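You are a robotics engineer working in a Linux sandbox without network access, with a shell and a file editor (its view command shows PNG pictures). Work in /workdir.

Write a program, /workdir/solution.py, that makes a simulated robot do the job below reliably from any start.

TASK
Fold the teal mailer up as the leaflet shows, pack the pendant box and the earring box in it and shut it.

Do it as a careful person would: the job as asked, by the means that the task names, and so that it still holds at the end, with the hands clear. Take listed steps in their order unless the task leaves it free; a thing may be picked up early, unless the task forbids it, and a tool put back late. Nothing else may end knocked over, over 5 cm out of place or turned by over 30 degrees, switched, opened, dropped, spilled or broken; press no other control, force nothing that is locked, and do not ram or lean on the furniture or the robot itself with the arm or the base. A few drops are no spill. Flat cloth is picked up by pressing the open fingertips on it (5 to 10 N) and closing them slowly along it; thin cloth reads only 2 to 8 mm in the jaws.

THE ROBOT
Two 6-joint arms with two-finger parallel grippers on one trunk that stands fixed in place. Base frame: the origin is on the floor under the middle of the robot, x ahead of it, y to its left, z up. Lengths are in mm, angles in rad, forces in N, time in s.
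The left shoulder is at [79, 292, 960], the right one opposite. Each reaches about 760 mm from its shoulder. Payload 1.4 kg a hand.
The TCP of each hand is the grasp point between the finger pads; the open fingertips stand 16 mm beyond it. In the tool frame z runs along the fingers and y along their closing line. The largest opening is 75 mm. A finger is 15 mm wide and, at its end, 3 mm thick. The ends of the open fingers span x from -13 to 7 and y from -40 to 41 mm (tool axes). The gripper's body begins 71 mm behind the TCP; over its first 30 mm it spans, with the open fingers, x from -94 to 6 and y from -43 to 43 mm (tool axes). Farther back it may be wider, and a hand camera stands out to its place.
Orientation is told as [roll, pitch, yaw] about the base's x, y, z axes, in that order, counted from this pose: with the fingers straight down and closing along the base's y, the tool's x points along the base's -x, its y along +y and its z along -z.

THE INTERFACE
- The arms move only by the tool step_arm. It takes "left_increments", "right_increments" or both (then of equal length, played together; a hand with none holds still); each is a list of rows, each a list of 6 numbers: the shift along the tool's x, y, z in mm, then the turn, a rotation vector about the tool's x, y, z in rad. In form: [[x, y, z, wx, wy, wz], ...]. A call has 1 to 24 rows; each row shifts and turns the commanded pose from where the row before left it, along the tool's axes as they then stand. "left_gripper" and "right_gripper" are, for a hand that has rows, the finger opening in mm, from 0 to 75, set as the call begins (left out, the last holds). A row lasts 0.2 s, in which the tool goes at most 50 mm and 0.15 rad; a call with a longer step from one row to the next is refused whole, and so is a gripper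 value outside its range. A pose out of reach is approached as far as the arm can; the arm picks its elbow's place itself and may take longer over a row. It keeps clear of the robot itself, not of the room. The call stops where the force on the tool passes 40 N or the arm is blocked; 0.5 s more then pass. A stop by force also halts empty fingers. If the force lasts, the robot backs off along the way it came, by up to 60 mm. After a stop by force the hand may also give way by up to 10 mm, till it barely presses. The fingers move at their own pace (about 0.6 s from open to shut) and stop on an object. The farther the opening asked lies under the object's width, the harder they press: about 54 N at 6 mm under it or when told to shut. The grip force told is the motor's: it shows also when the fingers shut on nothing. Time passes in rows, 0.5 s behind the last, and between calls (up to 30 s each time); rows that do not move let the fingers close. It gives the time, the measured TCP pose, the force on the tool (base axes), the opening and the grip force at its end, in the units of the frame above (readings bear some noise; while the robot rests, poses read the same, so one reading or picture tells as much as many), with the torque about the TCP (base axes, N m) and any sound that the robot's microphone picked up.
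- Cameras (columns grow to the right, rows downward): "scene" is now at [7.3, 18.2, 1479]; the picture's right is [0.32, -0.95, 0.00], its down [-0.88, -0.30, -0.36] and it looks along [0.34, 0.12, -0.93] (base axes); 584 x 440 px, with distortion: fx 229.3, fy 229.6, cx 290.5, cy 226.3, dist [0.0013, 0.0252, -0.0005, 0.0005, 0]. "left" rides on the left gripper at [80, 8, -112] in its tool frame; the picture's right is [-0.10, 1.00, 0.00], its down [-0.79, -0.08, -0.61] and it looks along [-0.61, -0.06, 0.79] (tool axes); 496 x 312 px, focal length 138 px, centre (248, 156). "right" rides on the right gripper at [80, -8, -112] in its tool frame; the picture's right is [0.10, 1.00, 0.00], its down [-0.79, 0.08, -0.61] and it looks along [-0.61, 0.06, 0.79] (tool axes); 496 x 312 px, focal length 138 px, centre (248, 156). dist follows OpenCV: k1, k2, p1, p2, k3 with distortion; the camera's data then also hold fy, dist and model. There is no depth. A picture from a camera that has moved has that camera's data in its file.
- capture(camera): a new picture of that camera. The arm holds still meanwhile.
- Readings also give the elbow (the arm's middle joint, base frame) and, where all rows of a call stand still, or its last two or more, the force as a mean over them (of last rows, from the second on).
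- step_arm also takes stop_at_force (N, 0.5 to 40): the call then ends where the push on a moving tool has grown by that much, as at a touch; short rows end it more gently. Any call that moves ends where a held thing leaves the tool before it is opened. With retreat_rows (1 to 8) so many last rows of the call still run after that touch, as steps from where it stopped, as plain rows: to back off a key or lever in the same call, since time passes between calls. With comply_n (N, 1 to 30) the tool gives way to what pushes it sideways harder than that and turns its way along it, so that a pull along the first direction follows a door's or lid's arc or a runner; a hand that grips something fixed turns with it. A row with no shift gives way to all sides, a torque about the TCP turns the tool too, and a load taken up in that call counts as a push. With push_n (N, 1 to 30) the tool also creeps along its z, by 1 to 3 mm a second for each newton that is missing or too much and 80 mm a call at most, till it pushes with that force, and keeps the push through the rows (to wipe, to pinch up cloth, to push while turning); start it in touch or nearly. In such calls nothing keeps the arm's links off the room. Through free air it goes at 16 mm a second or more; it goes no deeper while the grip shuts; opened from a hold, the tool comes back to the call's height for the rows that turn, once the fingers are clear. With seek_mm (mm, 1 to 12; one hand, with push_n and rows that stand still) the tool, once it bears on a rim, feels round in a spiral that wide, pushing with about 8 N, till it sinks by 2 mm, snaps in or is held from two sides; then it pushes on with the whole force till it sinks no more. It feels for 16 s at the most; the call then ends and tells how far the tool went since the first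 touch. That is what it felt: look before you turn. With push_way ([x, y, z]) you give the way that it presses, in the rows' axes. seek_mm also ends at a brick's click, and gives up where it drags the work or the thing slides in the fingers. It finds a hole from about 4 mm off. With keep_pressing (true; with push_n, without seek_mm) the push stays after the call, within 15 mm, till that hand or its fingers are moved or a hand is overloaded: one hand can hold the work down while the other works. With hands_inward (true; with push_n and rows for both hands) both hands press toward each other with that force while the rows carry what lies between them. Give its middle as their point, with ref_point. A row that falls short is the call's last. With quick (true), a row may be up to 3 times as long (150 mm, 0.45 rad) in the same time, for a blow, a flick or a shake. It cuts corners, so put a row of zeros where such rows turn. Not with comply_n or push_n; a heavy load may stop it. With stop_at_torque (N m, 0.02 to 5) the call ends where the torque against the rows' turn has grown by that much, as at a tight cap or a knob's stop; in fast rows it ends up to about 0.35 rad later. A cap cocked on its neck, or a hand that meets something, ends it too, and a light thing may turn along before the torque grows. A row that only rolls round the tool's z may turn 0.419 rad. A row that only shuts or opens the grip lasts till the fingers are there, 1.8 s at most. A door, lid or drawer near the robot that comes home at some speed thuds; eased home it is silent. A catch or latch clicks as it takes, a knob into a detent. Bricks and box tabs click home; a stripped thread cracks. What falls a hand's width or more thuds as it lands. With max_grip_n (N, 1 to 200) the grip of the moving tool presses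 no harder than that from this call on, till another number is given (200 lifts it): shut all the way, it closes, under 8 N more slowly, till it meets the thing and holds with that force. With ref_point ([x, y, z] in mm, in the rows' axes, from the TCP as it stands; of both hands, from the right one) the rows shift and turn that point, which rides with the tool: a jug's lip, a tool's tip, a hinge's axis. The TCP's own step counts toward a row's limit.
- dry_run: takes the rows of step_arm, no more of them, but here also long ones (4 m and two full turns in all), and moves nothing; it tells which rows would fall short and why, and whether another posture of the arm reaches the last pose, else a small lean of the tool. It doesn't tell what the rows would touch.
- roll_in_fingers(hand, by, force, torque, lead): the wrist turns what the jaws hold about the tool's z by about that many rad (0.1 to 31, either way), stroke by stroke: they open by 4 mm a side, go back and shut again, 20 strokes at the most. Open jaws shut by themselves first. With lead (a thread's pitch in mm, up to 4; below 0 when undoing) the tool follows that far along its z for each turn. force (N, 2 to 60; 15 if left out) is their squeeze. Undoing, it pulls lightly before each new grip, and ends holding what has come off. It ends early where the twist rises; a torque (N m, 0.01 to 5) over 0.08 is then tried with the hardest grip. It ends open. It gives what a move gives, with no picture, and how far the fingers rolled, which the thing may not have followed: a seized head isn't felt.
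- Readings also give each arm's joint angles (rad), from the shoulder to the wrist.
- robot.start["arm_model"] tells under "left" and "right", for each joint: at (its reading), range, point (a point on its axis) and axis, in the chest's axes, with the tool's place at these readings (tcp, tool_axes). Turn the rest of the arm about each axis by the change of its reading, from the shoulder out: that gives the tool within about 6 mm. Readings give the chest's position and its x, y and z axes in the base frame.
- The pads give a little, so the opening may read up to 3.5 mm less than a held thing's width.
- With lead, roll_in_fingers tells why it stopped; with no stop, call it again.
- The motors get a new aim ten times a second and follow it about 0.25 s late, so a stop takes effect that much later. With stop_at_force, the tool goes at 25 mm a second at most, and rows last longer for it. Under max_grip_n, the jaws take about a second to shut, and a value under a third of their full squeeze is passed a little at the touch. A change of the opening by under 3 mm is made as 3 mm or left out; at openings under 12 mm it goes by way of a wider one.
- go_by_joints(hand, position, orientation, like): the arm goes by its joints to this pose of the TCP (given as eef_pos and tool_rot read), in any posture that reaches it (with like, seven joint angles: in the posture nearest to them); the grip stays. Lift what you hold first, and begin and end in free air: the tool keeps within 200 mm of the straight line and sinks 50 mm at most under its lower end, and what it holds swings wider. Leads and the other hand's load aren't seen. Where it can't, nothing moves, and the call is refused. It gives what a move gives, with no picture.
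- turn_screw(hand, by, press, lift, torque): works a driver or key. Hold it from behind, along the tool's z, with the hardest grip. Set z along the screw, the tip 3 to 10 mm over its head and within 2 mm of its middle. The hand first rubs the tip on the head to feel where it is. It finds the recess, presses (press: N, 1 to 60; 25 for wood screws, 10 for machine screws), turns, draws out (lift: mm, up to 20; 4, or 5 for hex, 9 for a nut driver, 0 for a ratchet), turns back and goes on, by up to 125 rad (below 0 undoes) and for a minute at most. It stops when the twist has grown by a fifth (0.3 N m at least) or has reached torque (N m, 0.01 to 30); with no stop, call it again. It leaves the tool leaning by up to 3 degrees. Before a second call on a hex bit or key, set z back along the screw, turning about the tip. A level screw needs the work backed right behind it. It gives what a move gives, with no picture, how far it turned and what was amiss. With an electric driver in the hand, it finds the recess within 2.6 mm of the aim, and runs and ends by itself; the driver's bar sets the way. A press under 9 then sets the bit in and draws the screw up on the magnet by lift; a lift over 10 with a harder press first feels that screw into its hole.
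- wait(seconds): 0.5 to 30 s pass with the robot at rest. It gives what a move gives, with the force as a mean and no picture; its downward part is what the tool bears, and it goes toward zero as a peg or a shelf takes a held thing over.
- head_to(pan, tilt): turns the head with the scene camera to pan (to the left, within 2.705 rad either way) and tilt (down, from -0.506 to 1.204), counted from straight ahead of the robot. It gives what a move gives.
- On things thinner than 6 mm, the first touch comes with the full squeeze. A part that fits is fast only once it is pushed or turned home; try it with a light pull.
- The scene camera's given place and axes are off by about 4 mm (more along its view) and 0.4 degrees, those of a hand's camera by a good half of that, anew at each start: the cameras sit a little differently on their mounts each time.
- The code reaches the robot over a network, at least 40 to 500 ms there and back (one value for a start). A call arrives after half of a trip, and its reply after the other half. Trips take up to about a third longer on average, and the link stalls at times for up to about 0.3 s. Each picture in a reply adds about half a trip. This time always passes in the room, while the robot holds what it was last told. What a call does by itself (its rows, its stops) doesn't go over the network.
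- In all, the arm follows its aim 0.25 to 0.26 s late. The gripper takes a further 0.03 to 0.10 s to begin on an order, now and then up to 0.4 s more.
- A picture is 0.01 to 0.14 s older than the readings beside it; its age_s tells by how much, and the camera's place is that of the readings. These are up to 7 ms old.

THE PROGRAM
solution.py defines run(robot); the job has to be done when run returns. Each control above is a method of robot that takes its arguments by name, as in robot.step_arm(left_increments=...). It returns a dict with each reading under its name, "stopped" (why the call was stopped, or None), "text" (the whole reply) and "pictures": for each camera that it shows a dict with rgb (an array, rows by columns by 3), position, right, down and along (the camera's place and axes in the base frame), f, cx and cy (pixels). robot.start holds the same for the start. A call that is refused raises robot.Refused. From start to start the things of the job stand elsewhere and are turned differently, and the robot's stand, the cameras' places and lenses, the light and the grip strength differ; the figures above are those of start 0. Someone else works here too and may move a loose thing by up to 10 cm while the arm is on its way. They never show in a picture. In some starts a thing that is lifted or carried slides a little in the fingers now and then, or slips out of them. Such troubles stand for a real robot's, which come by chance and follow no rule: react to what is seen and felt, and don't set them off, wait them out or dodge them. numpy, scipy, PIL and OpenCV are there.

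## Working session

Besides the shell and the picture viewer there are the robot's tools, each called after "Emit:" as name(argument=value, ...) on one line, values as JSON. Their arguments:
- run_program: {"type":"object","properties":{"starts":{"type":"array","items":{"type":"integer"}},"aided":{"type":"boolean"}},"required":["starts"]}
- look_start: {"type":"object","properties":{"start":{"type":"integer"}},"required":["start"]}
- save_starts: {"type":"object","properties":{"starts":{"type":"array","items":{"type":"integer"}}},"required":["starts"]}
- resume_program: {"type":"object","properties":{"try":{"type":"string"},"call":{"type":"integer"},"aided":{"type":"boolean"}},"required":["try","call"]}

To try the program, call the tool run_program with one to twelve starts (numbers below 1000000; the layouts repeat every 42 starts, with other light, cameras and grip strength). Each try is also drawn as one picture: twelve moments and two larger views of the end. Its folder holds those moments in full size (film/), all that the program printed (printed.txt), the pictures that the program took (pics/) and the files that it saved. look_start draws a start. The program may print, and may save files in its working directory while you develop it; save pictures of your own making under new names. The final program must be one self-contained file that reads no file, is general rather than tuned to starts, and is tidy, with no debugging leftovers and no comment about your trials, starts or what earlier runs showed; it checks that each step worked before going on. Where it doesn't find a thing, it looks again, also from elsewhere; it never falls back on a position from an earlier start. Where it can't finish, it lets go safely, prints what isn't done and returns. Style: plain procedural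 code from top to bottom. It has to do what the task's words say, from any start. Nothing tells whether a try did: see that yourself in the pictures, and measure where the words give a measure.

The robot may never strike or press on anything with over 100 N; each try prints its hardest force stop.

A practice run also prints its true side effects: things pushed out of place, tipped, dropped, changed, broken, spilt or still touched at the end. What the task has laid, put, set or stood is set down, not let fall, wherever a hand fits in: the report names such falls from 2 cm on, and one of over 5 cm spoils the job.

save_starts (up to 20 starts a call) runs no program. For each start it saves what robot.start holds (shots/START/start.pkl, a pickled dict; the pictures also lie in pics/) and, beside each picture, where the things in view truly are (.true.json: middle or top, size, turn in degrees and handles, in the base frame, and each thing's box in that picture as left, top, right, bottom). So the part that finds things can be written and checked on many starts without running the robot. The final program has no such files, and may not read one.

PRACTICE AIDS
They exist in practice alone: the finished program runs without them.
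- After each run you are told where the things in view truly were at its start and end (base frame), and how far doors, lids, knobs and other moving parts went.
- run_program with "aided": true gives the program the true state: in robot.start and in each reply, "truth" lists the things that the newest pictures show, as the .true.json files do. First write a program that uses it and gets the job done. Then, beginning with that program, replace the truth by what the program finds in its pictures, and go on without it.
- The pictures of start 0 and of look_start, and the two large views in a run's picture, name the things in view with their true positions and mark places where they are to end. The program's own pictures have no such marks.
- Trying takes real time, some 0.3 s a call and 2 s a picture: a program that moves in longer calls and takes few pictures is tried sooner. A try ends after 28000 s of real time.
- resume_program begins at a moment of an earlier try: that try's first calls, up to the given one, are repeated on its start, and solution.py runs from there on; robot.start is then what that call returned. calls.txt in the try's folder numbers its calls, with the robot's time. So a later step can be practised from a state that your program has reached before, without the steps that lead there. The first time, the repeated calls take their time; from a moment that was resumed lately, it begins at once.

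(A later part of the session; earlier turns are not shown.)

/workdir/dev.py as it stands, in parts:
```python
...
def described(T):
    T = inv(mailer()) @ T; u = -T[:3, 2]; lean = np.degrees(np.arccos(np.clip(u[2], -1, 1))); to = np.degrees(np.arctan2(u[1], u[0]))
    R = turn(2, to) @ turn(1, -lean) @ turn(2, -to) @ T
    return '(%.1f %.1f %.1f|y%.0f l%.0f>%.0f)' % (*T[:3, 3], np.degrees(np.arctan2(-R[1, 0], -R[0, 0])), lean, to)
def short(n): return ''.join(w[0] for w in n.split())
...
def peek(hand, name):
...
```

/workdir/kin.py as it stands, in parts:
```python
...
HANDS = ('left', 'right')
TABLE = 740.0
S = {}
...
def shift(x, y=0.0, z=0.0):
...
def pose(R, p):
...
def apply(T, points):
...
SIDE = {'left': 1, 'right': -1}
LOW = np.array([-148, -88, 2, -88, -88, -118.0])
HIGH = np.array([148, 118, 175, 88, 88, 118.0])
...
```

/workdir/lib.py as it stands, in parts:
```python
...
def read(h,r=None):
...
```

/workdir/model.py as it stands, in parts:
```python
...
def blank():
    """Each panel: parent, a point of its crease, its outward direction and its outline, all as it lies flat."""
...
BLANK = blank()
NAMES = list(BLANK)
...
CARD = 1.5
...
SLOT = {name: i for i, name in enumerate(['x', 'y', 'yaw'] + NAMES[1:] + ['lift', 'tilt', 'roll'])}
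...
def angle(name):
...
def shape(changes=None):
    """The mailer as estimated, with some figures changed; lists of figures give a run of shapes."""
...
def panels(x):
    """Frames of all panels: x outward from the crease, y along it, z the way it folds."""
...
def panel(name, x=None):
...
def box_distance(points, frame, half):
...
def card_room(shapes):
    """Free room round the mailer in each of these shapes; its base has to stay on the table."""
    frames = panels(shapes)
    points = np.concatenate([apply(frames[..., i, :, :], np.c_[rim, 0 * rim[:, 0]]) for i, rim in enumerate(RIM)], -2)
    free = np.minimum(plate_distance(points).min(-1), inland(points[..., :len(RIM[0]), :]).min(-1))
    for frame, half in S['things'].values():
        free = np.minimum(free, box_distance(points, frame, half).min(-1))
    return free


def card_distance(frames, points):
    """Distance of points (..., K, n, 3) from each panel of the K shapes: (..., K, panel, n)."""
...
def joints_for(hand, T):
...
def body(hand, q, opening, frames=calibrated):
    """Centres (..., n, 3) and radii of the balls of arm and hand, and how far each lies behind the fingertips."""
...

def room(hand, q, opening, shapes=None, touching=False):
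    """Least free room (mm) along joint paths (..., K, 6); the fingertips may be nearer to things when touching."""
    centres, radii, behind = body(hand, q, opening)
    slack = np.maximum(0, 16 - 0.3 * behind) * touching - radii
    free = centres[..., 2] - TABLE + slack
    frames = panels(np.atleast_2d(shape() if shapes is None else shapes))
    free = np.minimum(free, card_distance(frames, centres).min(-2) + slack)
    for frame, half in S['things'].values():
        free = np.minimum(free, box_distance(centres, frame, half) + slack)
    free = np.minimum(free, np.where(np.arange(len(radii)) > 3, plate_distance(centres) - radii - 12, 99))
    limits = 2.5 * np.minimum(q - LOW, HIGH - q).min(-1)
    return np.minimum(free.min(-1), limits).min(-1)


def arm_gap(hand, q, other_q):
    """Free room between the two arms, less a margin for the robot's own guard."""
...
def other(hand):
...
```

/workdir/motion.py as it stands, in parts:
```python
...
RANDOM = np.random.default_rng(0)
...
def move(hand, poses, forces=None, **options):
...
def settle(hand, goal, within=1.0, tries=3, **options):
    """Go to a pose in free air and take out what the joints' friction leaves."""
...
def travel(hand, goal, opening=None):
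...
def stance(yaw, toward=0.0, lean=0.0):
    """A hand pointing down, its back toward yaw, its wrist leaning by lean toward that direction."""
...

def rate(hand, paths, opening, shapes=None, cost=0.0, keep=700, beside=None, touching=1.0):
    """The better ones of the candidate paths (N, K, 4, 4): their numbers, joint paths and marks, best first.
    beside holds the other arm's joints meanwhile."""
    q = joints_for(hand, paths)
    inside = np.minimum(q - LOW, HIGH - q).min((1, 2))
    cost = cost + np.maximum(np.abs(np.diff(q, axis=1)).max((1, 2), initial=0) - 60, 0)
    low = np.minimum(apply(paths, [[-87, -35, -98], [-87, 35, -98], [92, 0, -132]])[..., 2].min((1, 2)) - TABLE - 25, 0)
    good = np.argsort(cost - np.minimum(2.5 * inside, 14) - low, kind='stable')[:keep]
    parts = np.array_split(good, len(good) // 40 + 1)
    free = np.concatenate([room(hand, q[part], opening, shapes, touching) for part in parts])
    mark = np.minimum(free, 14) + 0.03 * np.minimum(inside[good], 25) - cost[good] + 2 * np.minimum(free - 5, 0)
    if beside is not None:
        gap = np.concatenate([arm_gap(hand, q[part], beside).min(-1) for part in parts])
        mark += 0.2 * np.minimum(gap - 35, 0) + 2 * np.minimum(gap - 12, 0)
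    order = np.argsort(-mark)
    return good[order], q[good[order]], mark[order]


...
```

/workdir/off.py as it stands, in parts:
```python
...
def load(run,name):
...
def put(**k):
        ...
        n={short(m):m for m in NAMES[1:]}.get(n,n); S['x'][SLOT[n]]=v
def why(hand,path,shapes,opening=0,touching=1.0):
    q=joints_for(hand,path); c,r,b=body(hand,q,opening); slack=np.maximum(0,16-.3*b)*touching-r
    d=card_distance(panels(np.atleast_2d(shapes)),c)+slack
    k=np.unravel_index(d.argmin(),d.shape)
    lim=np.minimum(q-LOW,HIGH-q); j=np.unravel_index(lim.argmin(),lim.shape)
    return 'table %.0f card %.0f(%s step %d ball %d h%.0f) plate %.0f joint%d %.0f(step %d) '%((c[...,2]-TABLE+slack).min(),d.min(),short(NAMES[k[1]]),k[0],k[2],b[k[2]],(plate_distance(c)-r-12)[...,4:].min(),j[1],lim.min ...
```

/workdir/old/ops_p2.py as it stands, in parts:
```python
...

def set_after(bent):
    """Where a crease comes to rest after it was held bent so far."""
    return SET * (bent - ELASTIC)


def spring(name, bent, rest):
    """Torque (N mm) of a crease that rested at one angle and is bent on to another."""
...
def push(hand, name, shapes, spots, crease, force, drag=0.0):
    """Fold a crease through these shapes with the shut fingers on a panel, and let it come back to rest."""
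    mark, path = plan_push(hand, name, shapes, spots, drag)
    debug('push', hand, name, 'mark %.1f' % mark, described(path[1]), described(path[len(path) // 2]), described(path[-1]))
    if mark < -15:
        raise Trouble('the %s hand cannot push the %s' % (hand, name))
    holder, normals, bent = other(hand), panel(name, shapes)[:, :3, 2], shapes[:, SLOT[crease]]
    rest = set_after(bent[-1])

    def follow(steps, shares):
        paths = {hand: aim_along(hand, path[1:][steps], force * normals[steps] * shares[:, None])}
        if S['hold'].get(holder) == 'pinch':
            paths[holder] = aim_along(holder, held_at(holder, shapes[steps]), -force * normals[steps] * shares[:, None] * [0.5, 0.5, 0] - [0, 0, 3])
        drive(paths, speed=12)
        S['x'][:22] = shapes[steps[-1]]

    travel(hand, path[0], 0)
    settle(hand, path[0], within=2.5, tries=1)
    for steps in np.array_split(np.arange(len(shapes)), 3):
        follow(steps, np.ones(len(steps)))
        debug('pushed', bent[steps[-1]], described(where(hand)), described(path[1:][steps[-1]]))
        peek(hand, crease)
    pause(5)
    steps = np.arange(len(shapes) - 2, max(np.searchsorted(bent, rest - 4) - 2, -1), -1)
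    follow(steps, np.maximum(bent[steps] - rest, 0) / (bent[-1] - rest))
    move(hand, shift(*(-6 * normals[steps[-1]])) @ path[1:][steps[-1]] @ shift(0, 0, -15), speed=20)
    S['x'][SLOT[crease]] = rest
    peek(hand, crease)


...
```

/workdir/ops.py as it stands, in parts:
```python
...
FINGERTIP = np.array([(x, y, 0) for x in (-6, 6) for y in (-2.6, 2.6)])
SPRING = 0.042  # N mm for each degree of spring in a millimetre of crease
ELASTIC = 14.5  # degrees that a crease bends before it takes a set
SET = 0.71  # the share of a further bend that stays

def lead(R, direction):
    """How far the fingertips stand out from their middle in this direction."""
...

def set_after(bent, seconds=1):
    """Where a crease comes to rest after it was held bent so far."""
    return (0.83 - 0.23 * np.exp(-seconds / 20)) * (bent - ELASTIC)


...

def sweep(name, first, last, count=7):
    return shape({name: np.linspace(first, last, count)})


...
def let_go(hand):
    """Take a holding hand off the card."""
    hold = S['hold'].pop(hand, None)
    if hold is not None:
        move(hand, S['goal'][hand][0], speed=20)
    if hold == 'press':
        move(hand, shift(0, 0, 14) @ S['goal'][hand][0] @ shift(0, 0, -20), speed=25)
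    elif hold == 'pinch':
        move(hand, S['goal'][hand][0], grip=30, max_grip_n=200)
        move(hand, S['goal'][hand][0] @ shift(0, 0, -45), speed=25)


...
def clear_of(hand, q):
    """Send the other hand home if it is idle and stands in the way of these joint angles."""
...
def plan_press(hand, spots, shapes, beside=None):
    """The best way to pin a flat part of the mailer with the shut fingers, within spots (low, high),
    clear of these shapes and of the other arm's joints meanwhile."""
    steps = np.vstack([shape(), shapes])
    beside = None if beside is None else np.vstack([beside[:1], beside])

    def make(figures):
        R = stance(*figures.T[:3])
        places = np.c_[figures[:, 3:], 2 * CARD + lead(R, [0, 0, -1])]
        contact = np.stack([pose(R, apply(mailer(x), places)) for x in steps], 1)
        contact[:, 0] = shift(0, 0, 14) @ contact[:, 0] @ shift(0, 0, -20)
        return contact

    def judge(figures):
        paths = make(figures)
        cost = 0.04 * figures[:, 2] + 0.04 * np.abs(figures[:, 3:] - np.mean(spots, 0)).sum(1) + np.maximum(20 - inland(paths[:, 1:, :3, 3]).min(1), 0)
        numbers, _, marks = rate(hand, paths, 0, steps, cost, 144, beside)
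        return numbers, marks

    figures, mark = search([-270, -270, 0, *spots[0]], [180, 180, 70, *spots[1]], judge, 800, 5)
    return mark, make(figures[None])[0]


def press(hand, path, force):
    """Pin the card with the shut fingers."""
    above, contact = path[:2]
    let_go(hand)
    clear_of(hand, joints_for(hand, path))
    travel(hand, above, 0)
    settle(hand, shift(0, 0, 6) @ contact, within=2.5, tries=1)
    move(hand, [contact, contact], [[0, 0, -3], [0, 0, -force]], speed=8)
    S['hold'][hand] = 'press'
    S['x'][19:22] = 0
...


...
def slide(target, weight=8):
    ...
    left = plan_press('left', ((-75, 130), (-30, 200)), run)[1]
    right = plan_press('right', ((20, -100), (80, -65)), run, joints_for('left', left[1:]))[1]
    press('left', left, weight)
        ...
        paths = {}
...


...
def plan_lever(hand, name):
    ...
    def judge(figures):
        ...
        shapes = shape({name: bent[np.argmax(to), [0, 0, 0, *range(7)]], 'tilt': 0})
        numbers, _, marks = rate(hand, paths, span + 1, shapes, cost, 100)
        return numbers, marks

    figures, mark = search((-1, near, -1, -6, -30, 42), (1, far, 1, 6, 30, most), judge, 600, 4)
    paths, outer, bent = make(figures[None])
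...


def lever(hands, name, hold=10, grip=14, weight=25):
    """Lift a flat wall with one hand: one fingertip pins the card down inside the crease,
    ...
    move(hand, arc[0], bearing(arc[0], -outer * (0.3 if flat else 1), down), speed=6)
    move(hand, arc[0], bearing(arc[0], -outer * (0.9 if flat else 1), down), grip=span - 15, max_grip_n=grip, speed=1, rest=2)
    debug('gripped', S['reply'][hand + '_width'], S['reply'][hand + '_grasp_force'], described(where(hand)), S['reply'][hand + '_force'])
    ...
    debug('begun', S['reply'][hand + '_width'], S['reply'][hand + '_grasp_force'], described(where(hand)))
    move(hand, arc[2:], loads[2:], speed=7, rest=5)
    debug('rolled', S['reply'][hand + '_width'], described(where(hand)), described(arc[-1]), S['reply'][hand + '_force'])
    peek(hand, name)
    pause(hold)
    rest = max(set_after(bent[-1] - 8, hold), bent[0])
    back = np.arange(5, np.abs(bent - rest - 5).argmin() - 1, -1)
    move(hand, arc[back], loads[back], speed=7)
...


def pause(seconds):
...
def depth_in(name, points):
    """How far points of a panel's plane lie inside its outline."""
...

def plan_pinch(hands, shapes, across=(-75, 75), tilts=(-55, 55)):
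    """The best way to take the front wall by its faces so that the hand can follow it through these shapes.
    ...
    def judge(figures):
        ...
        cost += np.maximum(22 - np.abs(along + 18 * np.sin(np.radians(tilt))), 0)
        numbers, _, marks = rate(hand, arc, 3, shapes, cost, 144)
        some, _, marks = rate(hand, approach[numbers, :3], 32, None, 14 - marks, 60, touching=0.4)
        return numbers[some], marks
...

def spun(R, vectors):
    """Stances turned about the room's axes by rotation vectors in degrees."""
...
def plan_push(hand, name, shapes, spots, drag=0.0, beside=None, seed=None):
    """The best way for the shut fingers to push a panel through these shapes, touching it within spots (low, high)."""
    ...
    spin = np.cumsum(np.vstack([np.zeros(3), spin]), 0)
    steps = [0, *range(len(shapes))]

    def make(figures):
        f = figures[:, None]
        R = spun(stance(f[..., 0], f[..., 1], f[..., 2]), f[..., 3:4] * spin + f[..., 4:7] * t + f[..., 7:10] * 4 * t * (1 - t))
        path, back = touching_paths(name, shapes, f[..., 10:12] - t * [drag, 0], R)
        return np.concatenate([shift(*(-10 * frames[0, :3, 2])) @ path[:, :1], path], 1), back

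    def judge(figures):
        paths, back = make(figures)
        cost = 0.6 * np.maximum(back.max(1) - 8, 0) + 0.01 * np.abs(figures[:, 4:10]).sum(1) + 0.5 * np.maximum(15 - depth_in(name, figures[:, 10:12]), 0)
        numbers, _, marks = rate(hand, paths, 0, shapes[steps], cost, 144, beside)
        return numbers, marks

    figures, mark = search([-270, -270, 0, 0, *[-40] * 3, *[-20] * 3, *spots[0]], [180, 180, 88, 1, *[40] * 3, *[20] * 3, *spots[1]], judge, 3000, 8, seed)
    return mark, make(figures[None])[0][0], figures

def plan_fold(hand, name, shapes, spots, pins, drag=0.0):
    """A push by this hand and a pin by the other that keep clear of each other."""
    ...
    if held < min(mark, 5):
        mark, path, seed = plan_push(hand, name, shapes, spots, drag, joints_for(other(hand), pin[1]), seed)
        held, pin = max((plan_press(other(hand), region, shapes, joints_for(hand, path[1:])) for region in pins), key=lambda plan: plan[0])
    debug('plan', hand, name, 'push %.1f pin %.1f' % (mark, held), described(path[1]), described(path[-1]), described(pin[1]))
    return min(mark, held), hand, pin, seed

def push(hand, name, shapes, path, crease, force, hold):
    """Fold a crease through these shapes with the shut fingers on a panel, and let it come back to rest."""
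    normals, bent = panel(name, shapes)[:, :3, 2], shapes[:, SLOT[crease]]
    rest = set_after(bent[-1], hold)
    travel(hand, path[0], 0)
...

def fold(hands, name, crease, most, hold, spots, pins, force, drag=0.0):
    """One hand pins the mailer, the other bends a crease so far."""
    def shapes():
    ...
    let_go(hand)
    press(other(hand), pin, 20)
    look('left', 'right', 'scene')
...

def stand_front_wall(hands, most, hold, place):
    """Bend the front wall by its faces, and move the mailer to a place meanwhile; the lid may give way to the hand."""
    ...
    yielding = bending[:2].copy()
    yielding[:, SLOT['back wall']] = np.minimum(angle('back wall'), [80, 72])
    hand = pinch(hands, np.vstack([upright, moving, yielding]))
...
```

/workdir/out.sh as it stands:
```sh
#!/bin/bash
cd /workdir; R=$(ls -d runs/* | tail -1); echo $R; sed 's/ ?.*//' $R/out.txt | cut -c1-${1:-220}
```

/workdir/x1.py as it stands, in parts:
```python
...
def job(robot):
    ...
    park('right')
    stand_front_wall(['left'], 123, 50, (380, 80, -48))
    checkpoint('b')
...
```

```bash
cd /workdir && python3 - <<'EOF'
s=open('model.py').read()
a=s.index("def room(hand"); b=s.index("    for frame, half in S['things'].values():\n        free = np.minimum(free, box_distance(centres")
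s=s[:a]+'''def room(hand, q, opening, shapes=None, touching=()):
    """Least free room (mm) along joint paths (..., K, 6); the fingertips may be nearer to the panels that they are to touch."""
    centres, radii, behind = body(hand, q, opening)
    near = np.maximum(0, 16 - 0.3 * behind) * bool(touching)
    slack = 0.3 * near - radii
    free = centres[..., 2] - TABLE + near - radii
    frames = panels(np.atleast_2d(shape() if shapes is None else shapes))
    free = np.minimum(free, (card_distance(frames, centres) + 0.7 * np.outer([name in touching for name in NAMES], near)).min(-2) + slack)
'''+s[b:]
open('model.py','w').write(s)
s=open('motion.py').read()
s=s.replace("keep=700, beside=None, touching=1.0):","keep=700, beside=None, touching=NAMES):")
open('motion.py','w').write(s)
s=open('ops.py').read()
s=s.replace("rate(hand, paths, 0, steps, cost, 144, beside)","rate(hand, paths, 0, steps, cost, 144, beside, [name for name in NAMES if name == 'base' or angle(name) < 8 and 'ear' not in name])")
s=s.replace("rate(hand, arc, 3, shapes, cost, 144)","rate(hand, arc, 3, shapes, cost, 144, touching=[name, 'left front ear', 'right front ear'])")
s=s.replace("60, touching=0.4)","60, touching=['base'])")
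s=s.replace("rate(hand, paths, 0, shapes[steps], cost, 144, beside)","rate(hand, paths, 0, shapes[steps], cost, 144, beside, [n for n in NAMES if n == name or BLANK[n][0] == name])")
s=s.replace("np.minimum(angle('back wall'), [80, 72])","np.minimum(angle('back wall'), [75, 62])")
open('ops.py','w').write(s)
s=open('off.py').read()
s=s.replace("touching=1.0","touching=.3")
open('off.py','w').write(s)
EOF
sed -i 's/(380, 80, -48)/(385, 75, -42)/' x1.py
./mk.sh kin.py model.py motion.py ops.py dev.py state.py x1.py && time python3 fake.py 15 | cut -c1-170 | grep -v "TRUTH\|pushed\|press \|push " | tail -n +6; python3 fake.py 15 | grep "plan " | cut -c1-170
```

```text
 114.5 CHECKPOINT a call 155
 119.8 pinch left mark 6.9 skew 3 (35.1 -83.5 24.8|y-15 l57>-129)
 128.0 pinched 2.6 (35.1 -81.6 27.1|y-15 l57>-129) [0, 0, 0]
 131.7 led (35.1 -30.0 34.7|y10 l45>139) (35.1 -30.0 34.7|y10 l45>139) [0, 0, 0]
 191.3 led (35.1 -52.9 41.0|y-1 l32>-177) (35.1 -52.9 41.0|y-1 l32>-177) [0, 0, 0]
 194.2 CHECKPOINT b call 183
 283.2 CHECKPOINT c call 226
Traceback (most recent call last):
  File "solution.py", line 1005, in run
    try: job(robot)
         ~~~^^^^^^^
  File "solution.py", line 1023, in job
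    fold(['right'], name, name, 130, 20, ((28, -12), (36, 12)), [((-70, -35), (30, 25))], 1.0)
    ~~~~^^^^^^^^^^^^^^^^^^^^^^^^^^^^^^^^^^^^^^^^^^^^^^^^^^^^^^^^^^^^^^^^^^^^^^^^^^^^^^^^^^^^^^
  File "solution.py", line 899, in fold
    raise Trouble('the hands cannot fold the ' + crease)
Trouble: the hands cannot fold the right back ear
calls 110 cpu 37
  31.9 plan left lid push 6.7 pin 8.2 (-65.0 169.5 53.9|y42 l81>132) (-65.0 0.8 92.5|y86 l50>169) (3.7 -33.2 5.5|y13 l41>-89)
 194.2 plan left left front ear push 9.1 pin 9.9 (-123.1 -62.0 41.5|y-47 l7>160) (-73.4 -23.8 42.9|y-47 l39>151) (52.2 -12.2 6.2|y172 l32>-10)
 237.8 plan left left back ear push 0.8 pin 13.1 (-120.8 58.0 29.3|y65 l41>103) (-73.1 26.6 30.4|y140 l54>162) (36.7 -3.5 5.6|y159 l24>-39)
 283.2 plan right right front ear push 14.1 pin 13.6 (118.0 -56.7 40.4|y-10 l34>-64) (77.1 -27.2 41.4|y28 l45>-14) (-18.6 -2.5 5.5|y1 l24>-175)
 332.0 plan right right back ear push 1.5 pin -30.1 (124.9 66.8 43.8|y78 l47>-44) (73.4 21.5 45.4|y-12 l16>-117) (-15.0 21.8 5.2|y44 l54>132)
real	0m37.237s
user	0m35.953s
sys	0m1.408s
```

```bash
cd /workdir && cat > tmp/t2.py <<'EOF'
import sys; sys.path.insert(0,'/workdir')
from off import *
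import ops
load(41,'a'); S['things']={}; S['edge']=np.array([.707,.707,0])
for place in [(x,y,yaw) for yaw in (-40,-60,-75,-90) for x,y in ((380,80),(400,0),(330,0))]:
    put(fw=88,bw=88,x=place[0],y=place[1],yaw=place[2],lfe=0,lbe=0,rfe=0,rbe=0)
    out=[]
    for name in ('left front ear','left back ear','right front ear','right back ear'):
        hand=name.split()[0]; s=SIDE[hand]
        m=plan_fold(hand,name,sweep(name,0,130,9),((28,-14),(38,14)),[((-50+20*s,-35),(50+20*s,25))])[0]
        out.append(m); S['x'][SLOT[name]]=88
    print(place,np.array(out),flush=True)
EOF
nohup python3 tmp/t2.py > tmp/t2.out 2>&1 &
```

```text
(no output)
```

Emit:
resume_program(try="041_start15", call=109, aided=true)

```text
start 15: the program ran to its end; ended at 463 s after 123 calls; force stops 1, the hardest at 40 N; side effects: parcel is still touched; picture: runs/043_start15/film.png
truly, at the start (base frame, mm): teal mailer middle [446.0, 45.0, 741.0], turned -75.0 degrees; pendant box middle [646.0, -106.0, 762.0], turned -159.0 degrees; teal mailer inside top [450.0, 46.0, 743.0], turned -75.0 degrees; earring box middle [674.0, -192.0, 761.0], turned -159.0 degrees; teal mailer left inner wall middle [398.0, 233.0, 741.0], turned to -0.0 degrees (shut 90.0, open 0.0); mailer leaflet middle [601.0, 436.0, 873.0], turned -47.0 degrees; teal mailer left wall top middle [406.0, 200.0, 741.0], turned to -0.0 degrees (shut 90.0, open 0.0); teal mailer left outer wall middle [415.0, 166.0, 741.0], turned to -0.0 degrees (shut 90.0, open 0.0); teal mailer left front ear middle [339.0, 133.0, 741.0], turned to -0.0 degrees (shut 90.0, open 0.0); teal mailer left back ear middle [497.0, 175.0, 741.0], turned to 0.0 degrees (shut 90.0, open 0.0)
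truly, at the end (base frame, mm): teal mailer middle [380.0, 80.0, 741.0], turned -42.0 degrees; pendant box middle [646.0, -107.0, 762.0], turned -159.0 degrees; teal mailer inside top [383.0, 83.0, 743.0], turned -42.0 degrees; earring box middle [674.0, -193.0, 761.0], turned -159.0 degrees; teal mailer left back ear middle [349.0, 214.0, 754.0], turned to 1.1 degrees (shut 90.0, open 0.0); teal mailer front wall middle [339.0, 35.0, 771.0], turned to 72.7 degrees (shut 90.0, open 0.0); teal mailer left lid wing middle [405.0, 265.0, 789.0], turned to 0.9 degrees (shut 90.0, open 0.0); teal mailer back wall middle [434.0, 139.0, 755.0], turned to 24.7 degrees (shut 90.0, open 0.0); teal mailer right outer wall middle [473.0, -4.0, 742.0], turned to 0.5 degrees (shut 90.0, open 0.0); teal mailer left wall top middle [261.0, 187.0, 742.0], turned to 0.1 degrees (shut 90.0, open 0.0); teal mailer right front ear middle [423.0, -41.0, 770.0], turned to -0.6 degrees (shut 90.0, open 0.0); teal mailer left outer wall middle [287.0, 164.0, 742.0], turned to 0.3 degrees (shut 90.0, open 0.0); teal mailer left inner wall middle [236.0, 210.0, 742.0], turned to -0.1 degrees (shut 90.0, open 0.0); teal mailer right back ear middle [516.0, 63.0, 754.0], turned to 0.4 degrees (shut 90.0, open 0.0); teal mailer left front ear middle [282.0, 115.0, 777.0], turned to 75.0 degrees (shut 90.0, open 0.0); teal mailer right wall top middle [499.0, -27.0, 742.0], turned to -0.2 degrees (shut 90.0, open 0.0)
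truly, parts that move: teal mailer left inner wall turns from 90 (shut) to 0 (open) degrees: -0 at the start, -0.1 to -0 on the way, -0.1 at the end; teal mailer left wall top turns from 90 (shut) to 0 (open) degrees: -0 at the start, -0 to 0.4 on the way, 0.1 at the end; teal mailer left outer wall turns from 90 (shut) to 0 (open) degrees: -0 at the start, -0 to 0.9 on the way, 0.3 at the end; teal mailer left front ear turns from 90 (shut) to 0 (open) degrees: -0 at the start, -0 to 126.3 on the way, 75 at the end; teal mailer left back ear turns from 90 (shut) to 0 (open) degrees: 0 at the start, 0 to 1.5 on the way, 1.1 at the end; teal mailer front wall turns from 90 (shut) to 0 (open) degrees: 18 at the start, 17.7 to 124.2 on the way, 72.7 at the end; teal mailer back wall turns from 90 (shut) to 0 (open) degrees: 0 at the start, 0 to 60.3 on the way, 24.7 at the end; teal mailer right front ear turns from 90 (shut) to 0 (open) degrees: 0.1 at the start, -0.7 to 0.1 on the way, -0.6 at the end
```

```bash
cd /workdir && ./out.sh 170 | sed 's/ llw [0-9.]*//; s/ lfe 0.[0-9]//; s/ lbe 0.[0-9]//'; cat tmp/t2.out
```

```text
runs/043_start15
 179.1 lever left front wall 75.75961313223843 mark 8.5 (-34.8 -76.4 6.8|y-0 l6>90) (-34.8 -57.6 30.6|y1 l57>92)
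 184.2 touch [-1.9  3.4 -1.2] (-37.7 -73.7 8.2|y1 l1>68) [2.5, -3.0, -1.6]
 191.9 gripped 72.8 13.4 (-35.6 -74.6 5.4|y0 l6>97) [-2.9, 3.3, 22.8]
 195.2 begun 67.0 8.1 (-35.0 -74.2 9.9|y-0 l14>95)
 199.0 rolled 59.4 (-32.4 -56.6 23.7|y1 l55>93) (-37.7 -57.0 30.6|y1 l57>92) [-2.4, -6.2, 23.9]
 199.0 TRUTH peek ([417.0, 66.0, 742.0], -19.0, 0) fw 23.5 bw 25.7 l -0.9 low 0.9 row 0.7
 217.3 TRUTH look ([421.0, 73.0, 764.0], -20.0, 26) fw 21.5 bw 25.8 l -0.6
 217.3 plan left lid push 6.7 pin 4.8 (-65.0 171.1 51.6|y50 l80>135) (-65.0 0.3 92.8|y72 l49>168) (3.7 -34.9 5.6|y178 l54>-86)
 236.8 press right (3.7 -34.9 5.6|y178 l54>-86) (-6.0 -47.5 -11.0|y177 l50>-83) [0.2, 1.4, 21.9]
 236.8 TRUTH look ([425.0, 82.0, 760.0], -21.0, 21) fw 21.5 bw 25.5 l -0.6
 236.8 push left lid mark 7.2 (-63.1 174.0 53.3|y45 l85>137) (-63.1 91.5 115.2|y75 l72>154) (-63.1 -1.7 95.5|y70 l50>162)
 246.8 pushed 49.875 (-69.2 134.7 95.3|y64 l81>146) (-63.1 138.7 93.5|y65 l80>147)
 246.8 TRUTH peek ([425.0, 82.0, 760.0], -21.0, 21) fw 21.5 bw 25.5 l -0.6
 249.3 pushed 86.4375 (-67.0 61.0 123.5|y74 l69>155) (-63.1 66.1 118.0|y76 l67>157)
 249.3 TRUTH peek ([425.0, 82.0, 760.0], -21.0, 21) fw 21.5 bw 25.5 l -0.6
 251.6 pushed 123.0 (-65.9 -7.4 99.3|y70 l51>159) (-63.1 -1.7 95.5|y70 l50>162)
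 251.6 TRUTH peek ([425.0, 82.0, 760.0], -21.0, 21) fw 21.5 bw 25.5
 308.4 TRUTH peek ([425.0, 82.0, 760.0], -21.0, 21) fw 21.5 bw 25.5
 312.1 TRUTH look ([425.0, 82.0, 760.0], -21.0, 21) fw 21.5 bw 25.5 l -0.6
 313.5 CHECKPOINT a call 162
 320.4 pinch left mark 8.2 skew 0 (38.5 -72.2 63.7|y-14 l55>-129)
 330.1 pinched 2.2 (37.6 -73.4 62.7|y-14 l54>-129) [1.3, -3.7, -1.0]
 330.1 TRUTH peek ([423.0, 85.0, 760.0], -21.0, 20) fw 22.3 bw 25.2
 334.2 led (38.2 -4.1 49.0|y16 l55>129) (38.5 -14.4 60.4|y16 l60>127) [-1.6, 1.1, 2.2]
 334.2 TRUTH peek ([397.0, 92.0, 756.0], -41.0, 15) fw 124.0 bw 25.2 l -0.5 rfe -0.7 row 1.2
 392.4 led (33.8 -35.2 72.3|y5 l36>149) (38.5 -32.5 73.8|y5 l36>151) [2.3, -2.0, -0.8]
 395.1 TRUTH look ([384.0, 84.0, 764.0], -42.0, 25) fw 73.3 bw 25.1 rfe -0.6 row 0.9
 396.5 CHECKPOINT b call 193
 396.5 plan left left front ear push 6.1 pin 11.3 (-123.3 -75.2 39.8|y-38 l1>53) (-74.5 -35.0 51.9|y-87 l17>172) (43.2 25.0 5.6|y83 l32>-32)
 408.8 press right (43.2 25.0 5.6|y83 l32>-32) (46.4 18.7 1.2|y83 l30>-31) [2.0, 1.4, 18.8]
 408.8 TRUTH look ([380.0, 80.0, 741.0], -42.0, 0) fw 72.7 bw 24.4 rfe -0.6 row 0.8
 408.8 push left left front ear mark 4.9 (-123.1 -76.4 39.3|y-36 l4>82) (-111.6 -39.3 50.9|y-63 l7>123) (-74.6 -35.7 52.0|y-96 l7>121)
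 416.4 pushed 32.875 (-126.6 -56.0 45.5|y-47 l5>111) (-123.1 -55.3 45.9|y-49 l6>115)
 416.4 TRUTH peek ([380.0, 80.0, 741.0], -42.0, 0) fw 82.9 bw 24.4 lfe 14.0 rfe -0.6 row 0.8
 417.9 pushed 81.4375 (-109.7 -32.7 51.6|y-69 l6>119) (-102.6 -34.4 52.4|y-71 l8>123)
 417.9 TRUTH peek ([380.0, 80.0, 741.0], -42.0, 0) fw 82.1 bw 24.4 lfe 60.5 rfe -0.6 row 0.8
 419.4 pushed 130.0 (-79.9 -36.3 52.7|y-94 l8>117) (-74.6 -35.7 52.0|y-96 l7>121)
 419.4 TRUTH peek ([380.0, 80.0, 741.0], -42.0, 0) fw 76.6 bw 24.4 lfe 124.6 rfe -0.6 row 0.8
 442.5 TRUTH peek ([380.0, 80.0, 741.0], -42.0, 0) fw 76.5 bw 24.4 lfe 126.3 rfe -0.6 row 0.7
 444.8 TRUTH look ([380.0, 80.0, 741.0], -42.0, 0) fw 72.8 bw 24.4 lfe 75.0 rfe -0.6 row 0.7
 444.8 plan left left back ear push 3.4 pin 13.9 (-125.0 96.2 7.1|y81 l54>164) (-69.9 78.8 45.4|y113 l37>-138) (19.9 -6.5 4.1|y87 l20>-11)
 457.0 press right (19.9 -6.5 4.1|y87 l20>-11) (22.5 -8.3 1.7|y87 l19>-11) [-0.8, 0.5, 16.5]
 457.0 TRUTH look ([380.0, 80.0, 741.0], -42.0, 0) fw 72.8 bw 24.5 lfe 75.0 rfe -0.6 row 0.5
 457.0 push left left back ear mark 3.5 (-125.1 96.2 7.2|y81 l54>164) (-109.2 78.4 46.3|y100 l47>166) (-69.9 78.7 45.6|y114 l32>-136)
 463.0 stopped: stopped in row 12 (left hand): the force on the tool passed its limit at 40 N (the readings are from after the stop); the commanded pose is now the measur
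Traceback (most recent call last):
  File "solution.py", line 1005, in run
    try: job(robot)
         ~~~^^^^^^^
  File "solution.py", line 1020, in job
    fold(['left'], name, name, 130, 20, ((28, -12), (36, 12)), [((-30, -35), (70, 25))], 1.0)
    ~~~~^^^^^^^^^^^^^^^^^^^^^^^^^^^^^^^^^^^^^^^^^^^^^^^^^^^^^^^^^^^^^^^^^^^^^^^^^^^^^^^^^^^^^
  File "solution.py", line 905, in fold
    push(hand, name, shapes(), path, crease, force, hold)
    ~~~~^^^^^^^^^^^^^^^^^^^^^^^^^^^^^^^^^^^^^^^^^^^^^^^^^
  File "solution.py", line 878, in push
    travel(hand, path[0], 0)
    ~~~~~~^^^^^^^^^^^^^^^^^^
  File "solution.py", line 491, in travel
    drive({hand: path}, speed=45, grip=opening)
    ~~~~~^^^^^^^^^^^^^^^^^^^^^^^^^^^^^^^^^^^^^^
  File "solution.py", line 378, in drive
    raise Trouble('a hand met something' if reply['stopped'] else 'a pose was out of reach')
<run_path>.Trouble: a hand met something
(380, 80, -40) [ 5.9 -1.6 13.   4. ]
(400, 0, -40) [ 7.8 -5.8  8.2  7.7]
(330, 0, -40) [-75.6  -9.7   9.7   5.6]
(380, 80, -60) [ 9.4  7.  13.5  8.8]
(400, 0, -60) [11.   5.1 13.4 10.5]
(330, 0, -60) [  1.8 -11.6  13.4   9.9]
(380, 80, -75) [11.4 12.5 10.  11.8]
(400, 0, -75) [11.3 12.9 12.3 10.5]
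(330, 0, -75) [ 6.8  6.  12.8 10.2]
(380, 80, -90) [11.7 11.2 11.3  9.7]
(400, 0, -90) [11.6 13.   6.7 12.3]
(330, 0, -90) [11.8 12.  10.2 13.4]
```

```bash
cd /workdir
python3 - <<'EOF'
s=open('ops.py').read()
a=s.index("def set_after("); b=s.index("def sweep(")
s=s[:a]+'''def set_after(bent):
    """Where a crease comes to rest after it was bent so far."""
    return SET * (bent - ELASTIC)


'''+s[b:]
s=s.replace("""SPRING = 0.042  # N mm for each degree of spring in a millimetre of crease
ELASTIC = 14.5  # degrees that a crease bends before it takes a set
SET = 0.71  # the share""","""ELASTIC = 17.5  # degrees that a crease bends before it takes a set
SET = 0.69  # the share""")
s=s.replace("set_after(bent[-1], hold)","set_after(bent[-1])").replace("set_after(bent[-1] - 8, hold)","set_after(bent[-1] - 8)")
s=s.replace("    pause(hold)\n    rest = max","    rest = max").replace("def lever(hands, name, hold=10, grip=14, weight=25):","def lever(hands, name, weight=25):")
s=s.replace("grip=span - 15, max_grip_n=grip, speed=1, rest=2)","grip=span - 15, max_grip_n=14 if flat else 9, speed=1, rest=2)")
s=s.replace("move(hand, arc[2:], loads[2:], speed=7, rest=5)","move(hand, arc[2:], loads[2:], speed=7, rest=8, max_grip_n=12 if flat else 9)")
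s=s.replace("crease, force, hold):","crease, force):").replace("    pause(hold)\n    peek(hand, crease)\n","    pause(2)\n").replace("crease, force, hold)","crease, force)").replace("most, hold, spots","most, spots")
a=s.index("def plan_pinch("); b=s.index("def spun(")
s=s[:a]+s[b:]
s=s[:s.index("def stand_front_wall(")].rstrip()+"\n"
a=s.index("    steps = np.vstack([shape(), shapes])"); b=s.index("    def judge(figures):\n        paths = make(figures)")
s=s[:a]+'''    steps = np.vstack([shape(), shape(), shapes])
    beside = None if beside is None else np.vstack([beside[:1], beside[:1], beside])

    def make(figures):
        R = stance(*figures.T[:3])
        places = np.c_[figures[:, 3:], CARD + lead(R, [0, 0, -1])]
        contact = np.stack([pose(R, apply(frame, places)) for frame in panel('base', steps)], 1)
        contact[:, 0] = shift(0, 0, 14) @ contact[:, 0] @ shift(0, 0, -15)
        return contact

'''+s[b:]
a=s.index("    above, contact = path[:2]"); b=s.index("    S['hold'][hand] = 'press'")
s=s[:a]+'''    above, touch, contact = path[:3]
    let_go(hand)
    clear_of(hand, joints_for(hand, path))
    travel(hand, above, 0)
    settle(hand, shift(0, 0, 6) @ touch, within=2.5, tries=1)
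    move(hand, [touch, contact, contact], [[0, 0, 0], [0, 0, -3], [0, 0, -force]], speed=8)
'''+s[b:]
s=s.replace("joints_for('left', left[1:])","joints_for('left', left[2:])").replace("joints_for(other(hand), pin[1])","joints_for(other(hand), pin[2])").replace("described(pin[1]))","described(pin[2]))")
s=s.replace("""    elif hold == 'pinch':
        move(hand, S['goal'][hand][0], grip=30, max_grip_n=200)
        move(hand, S['goal'][hand][0] @ shift(0, 0, -45), speed=25)
""","")
s=s.replace("""        return np.concatenate([shift(*(-10 * frames[0, :3, 2])) @ path[:, :1], path], 1), back
""","""        return np.concatenate([shift(*off) @ path[:, :1], path], 1), back
""")
s=s.replace("""    steps = [0, *range(len(shapes))]

    def make(figures):
        f = figures[:, None]
""","""    steps = [0, *range(len(shapes))]
    low = frames[0, 2, 2] > 0.75
    off = 22 * frames[0, :3, 0] * [1, 1, 0] - [0, 0, 2] if low else -10 * frames[0, :3, 2]

    def make(figures):
        f = figures[:, None]
""")
s=s.replace("""0.5 * np.maximum(15 - depth_in(name, figures[:, 10:12]), 0)""","""0.5 * np.maximum(10 - depth_in(name, figures[:, 10:12]), 0)""")
open('ops.py','w').write(s)
EOF
cat > tmp/t2.py <<'EOF'
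import sys; sys.path.insert(0,'/workdir')
from off import *
import ops
ops.debug=lambda *a: LOG.append(a[3]+' '+a[6]) if a[0]=='plan' else 0
load(41,'a'); S['things']={}; S['edge']=np.array([.707,.707,0])
for place in [(x,y,yaw) for yaw in (-30,-45,-60,-75) for x,y in ((390,80),(400,0))][int(sys.argv[1])::2]:
    LOG=[]
    put(fw=20,bw=26,x=place[0],y=place[1],yaw=place[2],lfe=0,lbe=0,rfe=0,rbe=0)
    for hand in HANDS: plan_fold(hand,'lid',sweep('back wall',26,145,9),((30,-65),(80,65)),[((-60,-30),(60,10))],25)
    put(bw=88)
    for hand in HANDS: plan_fold(hand,'front wall',sweep('front wall',20,145,9),((48,-50),(55,50)),[((-70,10),(70,38))],10)
    print(place,' | '.join(LOG),flush=True)
EOF
(python3 tmp/t2.py 0 > tmp/t2a.out & python3 tmp/t2.py 1 > tmp/t2b.out; wait); cat tmp/t2a.out tmp/t2b.out
```

```text
(390, 80, -30) push 7.3 pin -34.8 (52.4 -18.2 7.8|y-51 l49>-42) | push -68.6 pin -51.3 (-57.4 -14.8 5.0|y-69 l32>-170) | push -32.2 pin -49.0 (70.0 24.3 6.6|y-21 l33>-45) | push 11.9 pin 0.7 (-70.0 23.7 5.0|y-8 l18>-148)
(390, 80, -45) push 9.7 pin -30.3 (45.1 -17.9 6.9|y34 l55>-33) | push -176.3 pin -114.7 (60.0 -13.9 3.6|y-46 l5>-53) | push -19.6 pin -16.9 (70.0 23.4 7.4|y-175 l42>-17) | push 8.9 pin -8.1 (-14.3 27.2 7.2|y-36 l44>-171)
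(390, 80, -60) push 4.9 pin -44.2 (30.0 -26.1 5.7|y5 l35>-62) | push -54.7 pin -58.2 (-22.0 -15.2 7.7|y-5 l48>-176) | push -85.4 pin -78.0 (60.2 28.1 5.7|y-151 l26>-16) | push -3.9 pin -20.9 (-70.0 19.7 3.9|y-83 l8>141)
(390, 80, -75) push -5.7 pin -37.6 (46.3 -4.6 7.0|y26 l38>-2) | push -40.8 pin -59.6 (-48.8 -18.6 3.9|y145 l19>-124) | push -10.5 pin -61.2 (70.0 35.9 4.9|y98 l36>2) | push -3.9 pin -30.7 (-32.8 29.1 6.9|y75 l42>127)
(400, 0, -30) push 7.4 pin -43.9 (13.5 -2.5 5.6|y-1 l70>-92) | push -68.9 pin -62.9 (-49.4 -15.2 7.0|y115 l44>168) | push -108.9 pin -48.3 (16.0 28.2 6.0|y175 l27>-37) | push 12.2 pin -13.6 (-70.0 14.0 4.8|y-10 l16>-173)
(400, 0, -45) push 6.8 pin -34.7 (55.1 -11.8 5.7|y43 l56>-40) | push -62.2 pin -52.0 (-24.8 -20.5 4.7|y-89 l37>179) | push -162.7 pin -113.9 (51.8 38.0 6.5|y-55 l36>-8) | push 9.3 pin -21.4 (-43.0 36.9 5.2|y20 l42>117)
(400, 0, -60) push 8.0 pin -42.3 (46.2 -11.5 7.1|y8 l42>10) | push -54.3 pin -46.8 (-34.6 -11.8 6.9|y125 l50>-173) | push -50.2 pin -56.9 (69.6 29.8 4.8|y-31 l18>19) | push 6.0 pin -3.6 (-52.1 18.7 6.5|y-4 l33>-167)
(400, 0, -75) push -8.1 pin -44.9 (39.5 -12.6 6.3|y10 l58>-67) | push -40.2 pin -43.4 (-58.5 -20.8 5.2|y-80 l36>-158) | push -76.9 pin -97.2 (63.0 20.3 4.8|y-8 l17>-13) | push -5.0 pin 1.3 (-57.1 28.5 6.8|y6 l36>-155)
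```

```bash
cd /workdir && cat > tmp/t1.py <<'EOF'
import sys; sys.path.insert(0,'/workdir')
from off import *
load(41,'a'); S['things']={}; S['edge']=np.array([.707,.707,0])
put(fw=20,bw=26,x=390,y=80,yaw=-45,lfe=0,lbe=0,rfe=0,rbe=0)
for most,fw in ((145,20),(145,5),(138,15)):
  put(fw=fw)
  sh=sweep('back wall',26,most,9)
  m,path,seed=plan_push('left','lid',sh,((30,-65),(80,65)),25)
  q=joints_for('left',path[1:])
  for reg in [((-60,-42),(60,10)),((100,-42),(200,40))]:
   for b in (None,q):
    held,pin=plan_press('right',reg,sh,b)
    print(most,fw,'%.1f %.1f'%(m,held),described(path[-1]),described(pin[2]),why('right',pin[2:],sh),arm_gap('right',joints_for('right',pin[2:]),q).min().round())
EOF
python3 tmp/t1.py | cut -c1-200
```

```text
145 20 -4.7 -13.7 (-42.7 -39.3 73.4|y31 l74>145) (19.7 -27.5 6.0|y3 l60>-96) table 8 card -0(tf step 8 ball 8 h200) plate 10 joint3 15(step 0)  15.0
145 20 -4.7 -37.9 (-42.7 -39.3 73.4|y31 l74>145) (33.8 -41.9 5.5|y17 l38>-59) table 8 card -8(tf step 8 ball 84 h132) plate 74 joint5 53(step 0)  37.0
145 20 -4.7 13.8 (-42.7 -39.3 73.4|y31 l74>145) (150.8 -0.4 4.5|y39 l23>-38) table 8 card 5(row step 0 ball 17 h2) plate 203 joint3 41(step 0)  103.0
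145 20 -4.7 13.6 (-42.7 -39.3 73.4|y31 l74>145) (152.2 -1.1 4.8|y69 l26>-36) table 8 card 5(row step 0 ball 13 h2) plate 213 joint3 38(step 0)  138.0
145 5 6.8 -38.7 (-65.0 -37.7 70.1|y15 l54>130) (40.8 -22.8 5.9|y1 l37>-65) table 8 card -9(tf step 8 ball 84 h132) plate 98 joint5 38(step 0)  20.0
145 5 6.8 -42.7 (-65.0 -37.7 70.1|y15 l54>130) (-8.8 -31.5 8.0|y-21 l49>-50) table -7 card -9(l step 8 ball 71 h98) plate 97 joint5 7(step 0)  25.0
145 5 6.8 13.2 (-65.0 -37.7 70.1|y15 l54>130) (151.5 -4.0 5.3|y26 l34>-47) table 8 card 5(rwt step 0 ball 17 h2) plate 196 joint4 58(step 0)  122.0
145 5 6.8 13.6 (-65.0 -37.7 70.1|y15 l54>130) (150.7 -3.7 4.2|y43 l25>-46) table 8 card 5(row step 0 ball 17 h2) plate 194 joint3 49(step 0)  125.0
138 15 4.5 3.0 (-64.6 -33.4 83.4|y80 l67>134) (10.1 -29.8 6.6|y-171 l57>-64) table 8 card 5(b step 0 ball 14 h2) plate 11 joint3 27(step 0)  35.0
138 15 4.5 1.4 (-64.6 -33.4 83.4|y80 l67>134) (3.9 -28.6 7.2|y-177 l59>-62) table 8 card 5(rfe step 0 ball 84 h132) plate 11 joint3 24(step 0)  33.0
138 15 4.5 13.7 (-64.6 -33.4 83.4|y80 l67>134) (154.7 0.5 3.9|y55 l20>-35) table 8 card 5(rwt step 0 ball 17 h2) plate 210 joint3 32(step 0)  132.0
138 15 4.5 13.7 (-64.6 -33.4 83.4|y80 l67>134) (152.0 -3.8 4.3|y50 l21>-28) table 8 card 5(rwt step 0 ball 17 h2) plate 209 joint3 28(step 0)  127.0
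```

```bash
cd /workdir && python3 - <<'EOF'
s=open('motion.py').read()
a=s.index("def rate(")
s=s[:a]+'''def rate(hand, paths, opening, shapes=None, cost=0.0, beside=None, touching=NAMES):
    """Marks for candidate paths (N, K, 4, 4): free room in mm, less their cost. beside holds the other arm's joints meanwhile."""
    q = joints_for(hand, paths)
    inside = np.minimum(q - LOW, HIGH - q).min((1, 2))
    cost = cost + np.maximum(np.abs(np.diff(q, axis=1)).max((1, 2), initial=0) - 60, 0)
    low = np.minimum(apply(paths, [[-87, -35, -98], [-87, 35, -98], [92, 0, -132]])[..., 2].min((1, 2)) - TABLE - 25, 0)
    good = np.argsort(0.2 * cost - np.minimum(2.5 * inside, 8) - low)[:450]
    parts = np.array_split(good, len(good) // 40 + 1)
    free = np.concatenate([room(hand, q[part], opening, shapes, touching) for part in parts])
    marks = np.full(len(paths), -9999.0)
    marks[good] = np.minimum(free, 14) + 0.03 * np.minimum(inside[good], 25) - cost[good] + 2 * np.minimum(free - 5, 0)
    if beside is not None:
        gap = np.concatenate([arm_gap(hand, q[part], beside).min(-1) for part in parts])
        marks[good] += 0.2 * np.minimum(gap - 35, 0) + 2 * np.minimum(gap - 12, 0)
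    return marks


def search(low, high, judge, count=1500, rounds=8, seed=None):
    """The best figures between low and high, and their mark: good ones that differ are varied in the next round."""
    width = np.subtract(high, low) + 1e-9
    figures = RANDOM.uniform(low, high, (count, len(low)))
    if seed is not None:
        figures[0] = seed
    for k in range(rounds):
        marks = judge(figures)
        best = []
        for n in np.argsort(-marks):
            if len(best) < 14 and all(np.abs((figures[n] - figures[best]) / width).max(1) > 0.3 * max(1 - 1.6 * k / rounds, 0)):
                best.append(n)
        parents = figures[np.resize(best, 140)]
        spread = 0.1 * 0.15 ** (k / rounds) * width * (RANDOM.random(parents.shape) < 0.6)
        figures, mark = np.clip(np.vstack([figures[best], parents + RANDOM.normal(0, 1, spread.shape) * spread]), low, high), marks[best[0]]
    return figures[0], mark
'''
open('motion.py','w').write(s)
s=open('ops.py').read()
import re
s=s.replace("""        numbers, _, marks = rate(hand, paths, 0, steps, cost, 144, beside, [name for name in NAMES if name == 'base' or angle(name) < 8 and 'ear' not in name])
        return numbers, marks
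""","""        return rate(hand, paths, 0, steps, cost, beside, [name for name in NAMES if name == 'base' or name.count(' ') == 2 and 'wall' in name and angle(name) < 8])
""")
s=s.replace("judge, 800, 5)","judge, 1000, 7)")
s=s.replace("""        numbers, _, marks = rate(hand, paths, span + 1, shapes, cost, 100)
        return numbers, marks
""","""        return rate(hand, paths, span + 1, shapes, cost)
""").replace("judge, 600, 4)","judge, 300, 5)")
s=s.replace("""        numbers, _, marks = rate(hand, paths, 0, shapes[steps], cost, 144, beside, [n for n in NAMES if n == name or BLANK[n][0] == name])
        return numbers, marks
""","""        return rate(hand, paths, 0, shapes[steps], cost, beside, [n for n in NAMES if n == name or BLANK[n][0] == name])
""").replace("judge, 3000, 8, seed)","judge, 2500, 12, seed)")
s=s.replace("press(other(hand), pin, 20)","press(other(hand), pin, 23)")
s=s.replace("def plan_fold(hand, name, shapes, spots, pins, drag=0.0):","def plan_fold(hand, name, shapes, spots, pins, drag=0.0):")
open('ops.py','w').write(s)
EOF
cat > tmp/t2.py <<'EOF'
import sys; sys.path.insert(0,'/workdir')
from off import *
import ops
ops.debug=lambda *a: LOG.append(a[3][5:]) if a[0]=='plan' else 0
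load(41,'a'); S['things']={}; S['edge']=np.array([.707,.707,0])
for place in [(x,y,yaw) for yaw in (-15,-30,-45,-60,-75) for x,y in ((390,80),(400,0))][int(sys.argv[1])::2]:
    LOG=[]; t=time.time()
    put(fw=20,bw=26,x=place[0],y=place[1],yaw=place[2],lfe=0,lbe=0,rfe=0,rbe=0)
    plan_fold('left','lid',sweep('back wall',26,105,7),((30,-65),(80,65)),[((-50,-30),(50,10))],25)
    put(bw=58)
    plan_fold('left','lid',sweep('back wall',58,145,7),((20,-65),(40,20)),[((100,-40),(150,30))],0)
    put(bw=88)
    plan_fold('right','front wall',sweep('front wall',20,145,9),((48,-70),(55,-25)),[((-130,-10),(-60,30))],10)
    plan_fold('left','front wall',sweep('front wall',20,145,9),((48,25),(55,70)),[((60,-10),(130,30))],10)
    print(place,' | '.join(LOG),round(time.time()-t),flush=True)
EOF
(python3 tmp/t2.py 0 > tmp/t2a.out & python3 tmp/t2.py 1 > tmp/t2b.out; wait); cat tmp/t2a.out tmp/t2b.out
```

```text
(390, 80, -15) 8.8 pin 13.3 | 14.5 pin 11.4 | 9.2 pin -19.0 | -16.1 pin -2.9 30
(390, 80, -30) 9.5 pin 13.4 | 14.6 pin 12.2 | 7.9 pin 0.3 | 7.3 pin -2.5 29
(390, 80, -45) 9.1 pin 13.0 | 14.7 pin 13.0 | 4.5 pin 1.6 | 3.3 pin 8.8 29
(390, 80, -60) 5.7 pin 13.4 | 13.6 pin 13.1 | -6.6 pin 12.0 | 1.7 pin 8.6 25
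(390, 80, -75) -14.9 pin 13.0 | 7.6 pin 13.1 | -37.0 pin 11.8 | -3.5 pin 10.9 24
(400, 0, -15) 5.1 pin 13.4 | 14.6 pin 11.9 | 9.5 pin 0.8 | -12.0 pin -35.6 30
(400, 0, -30) 9.7 pin 12.9 | 14.7 pin 12.3 | 8.1 pin 5.3 | 6.1 pin 6.7 29
(400, 0, -45) 9.4 pin 13.4 | 14.3 pin 12.9 | 5.8 pin 8.3 | 5.1 pin 9.6 23
(400, 0, -60) 4.5 pin 13.2 | 13.8 pin 12.8 | -4.1 pin 12.2 | 3.0 pin 4.1 24
(400, 0, -75) -2.6 pin 12.8 | 9.7 pin 13.2 | -12.8 pin 10.0 | -2.5 pin 6.2 19
```

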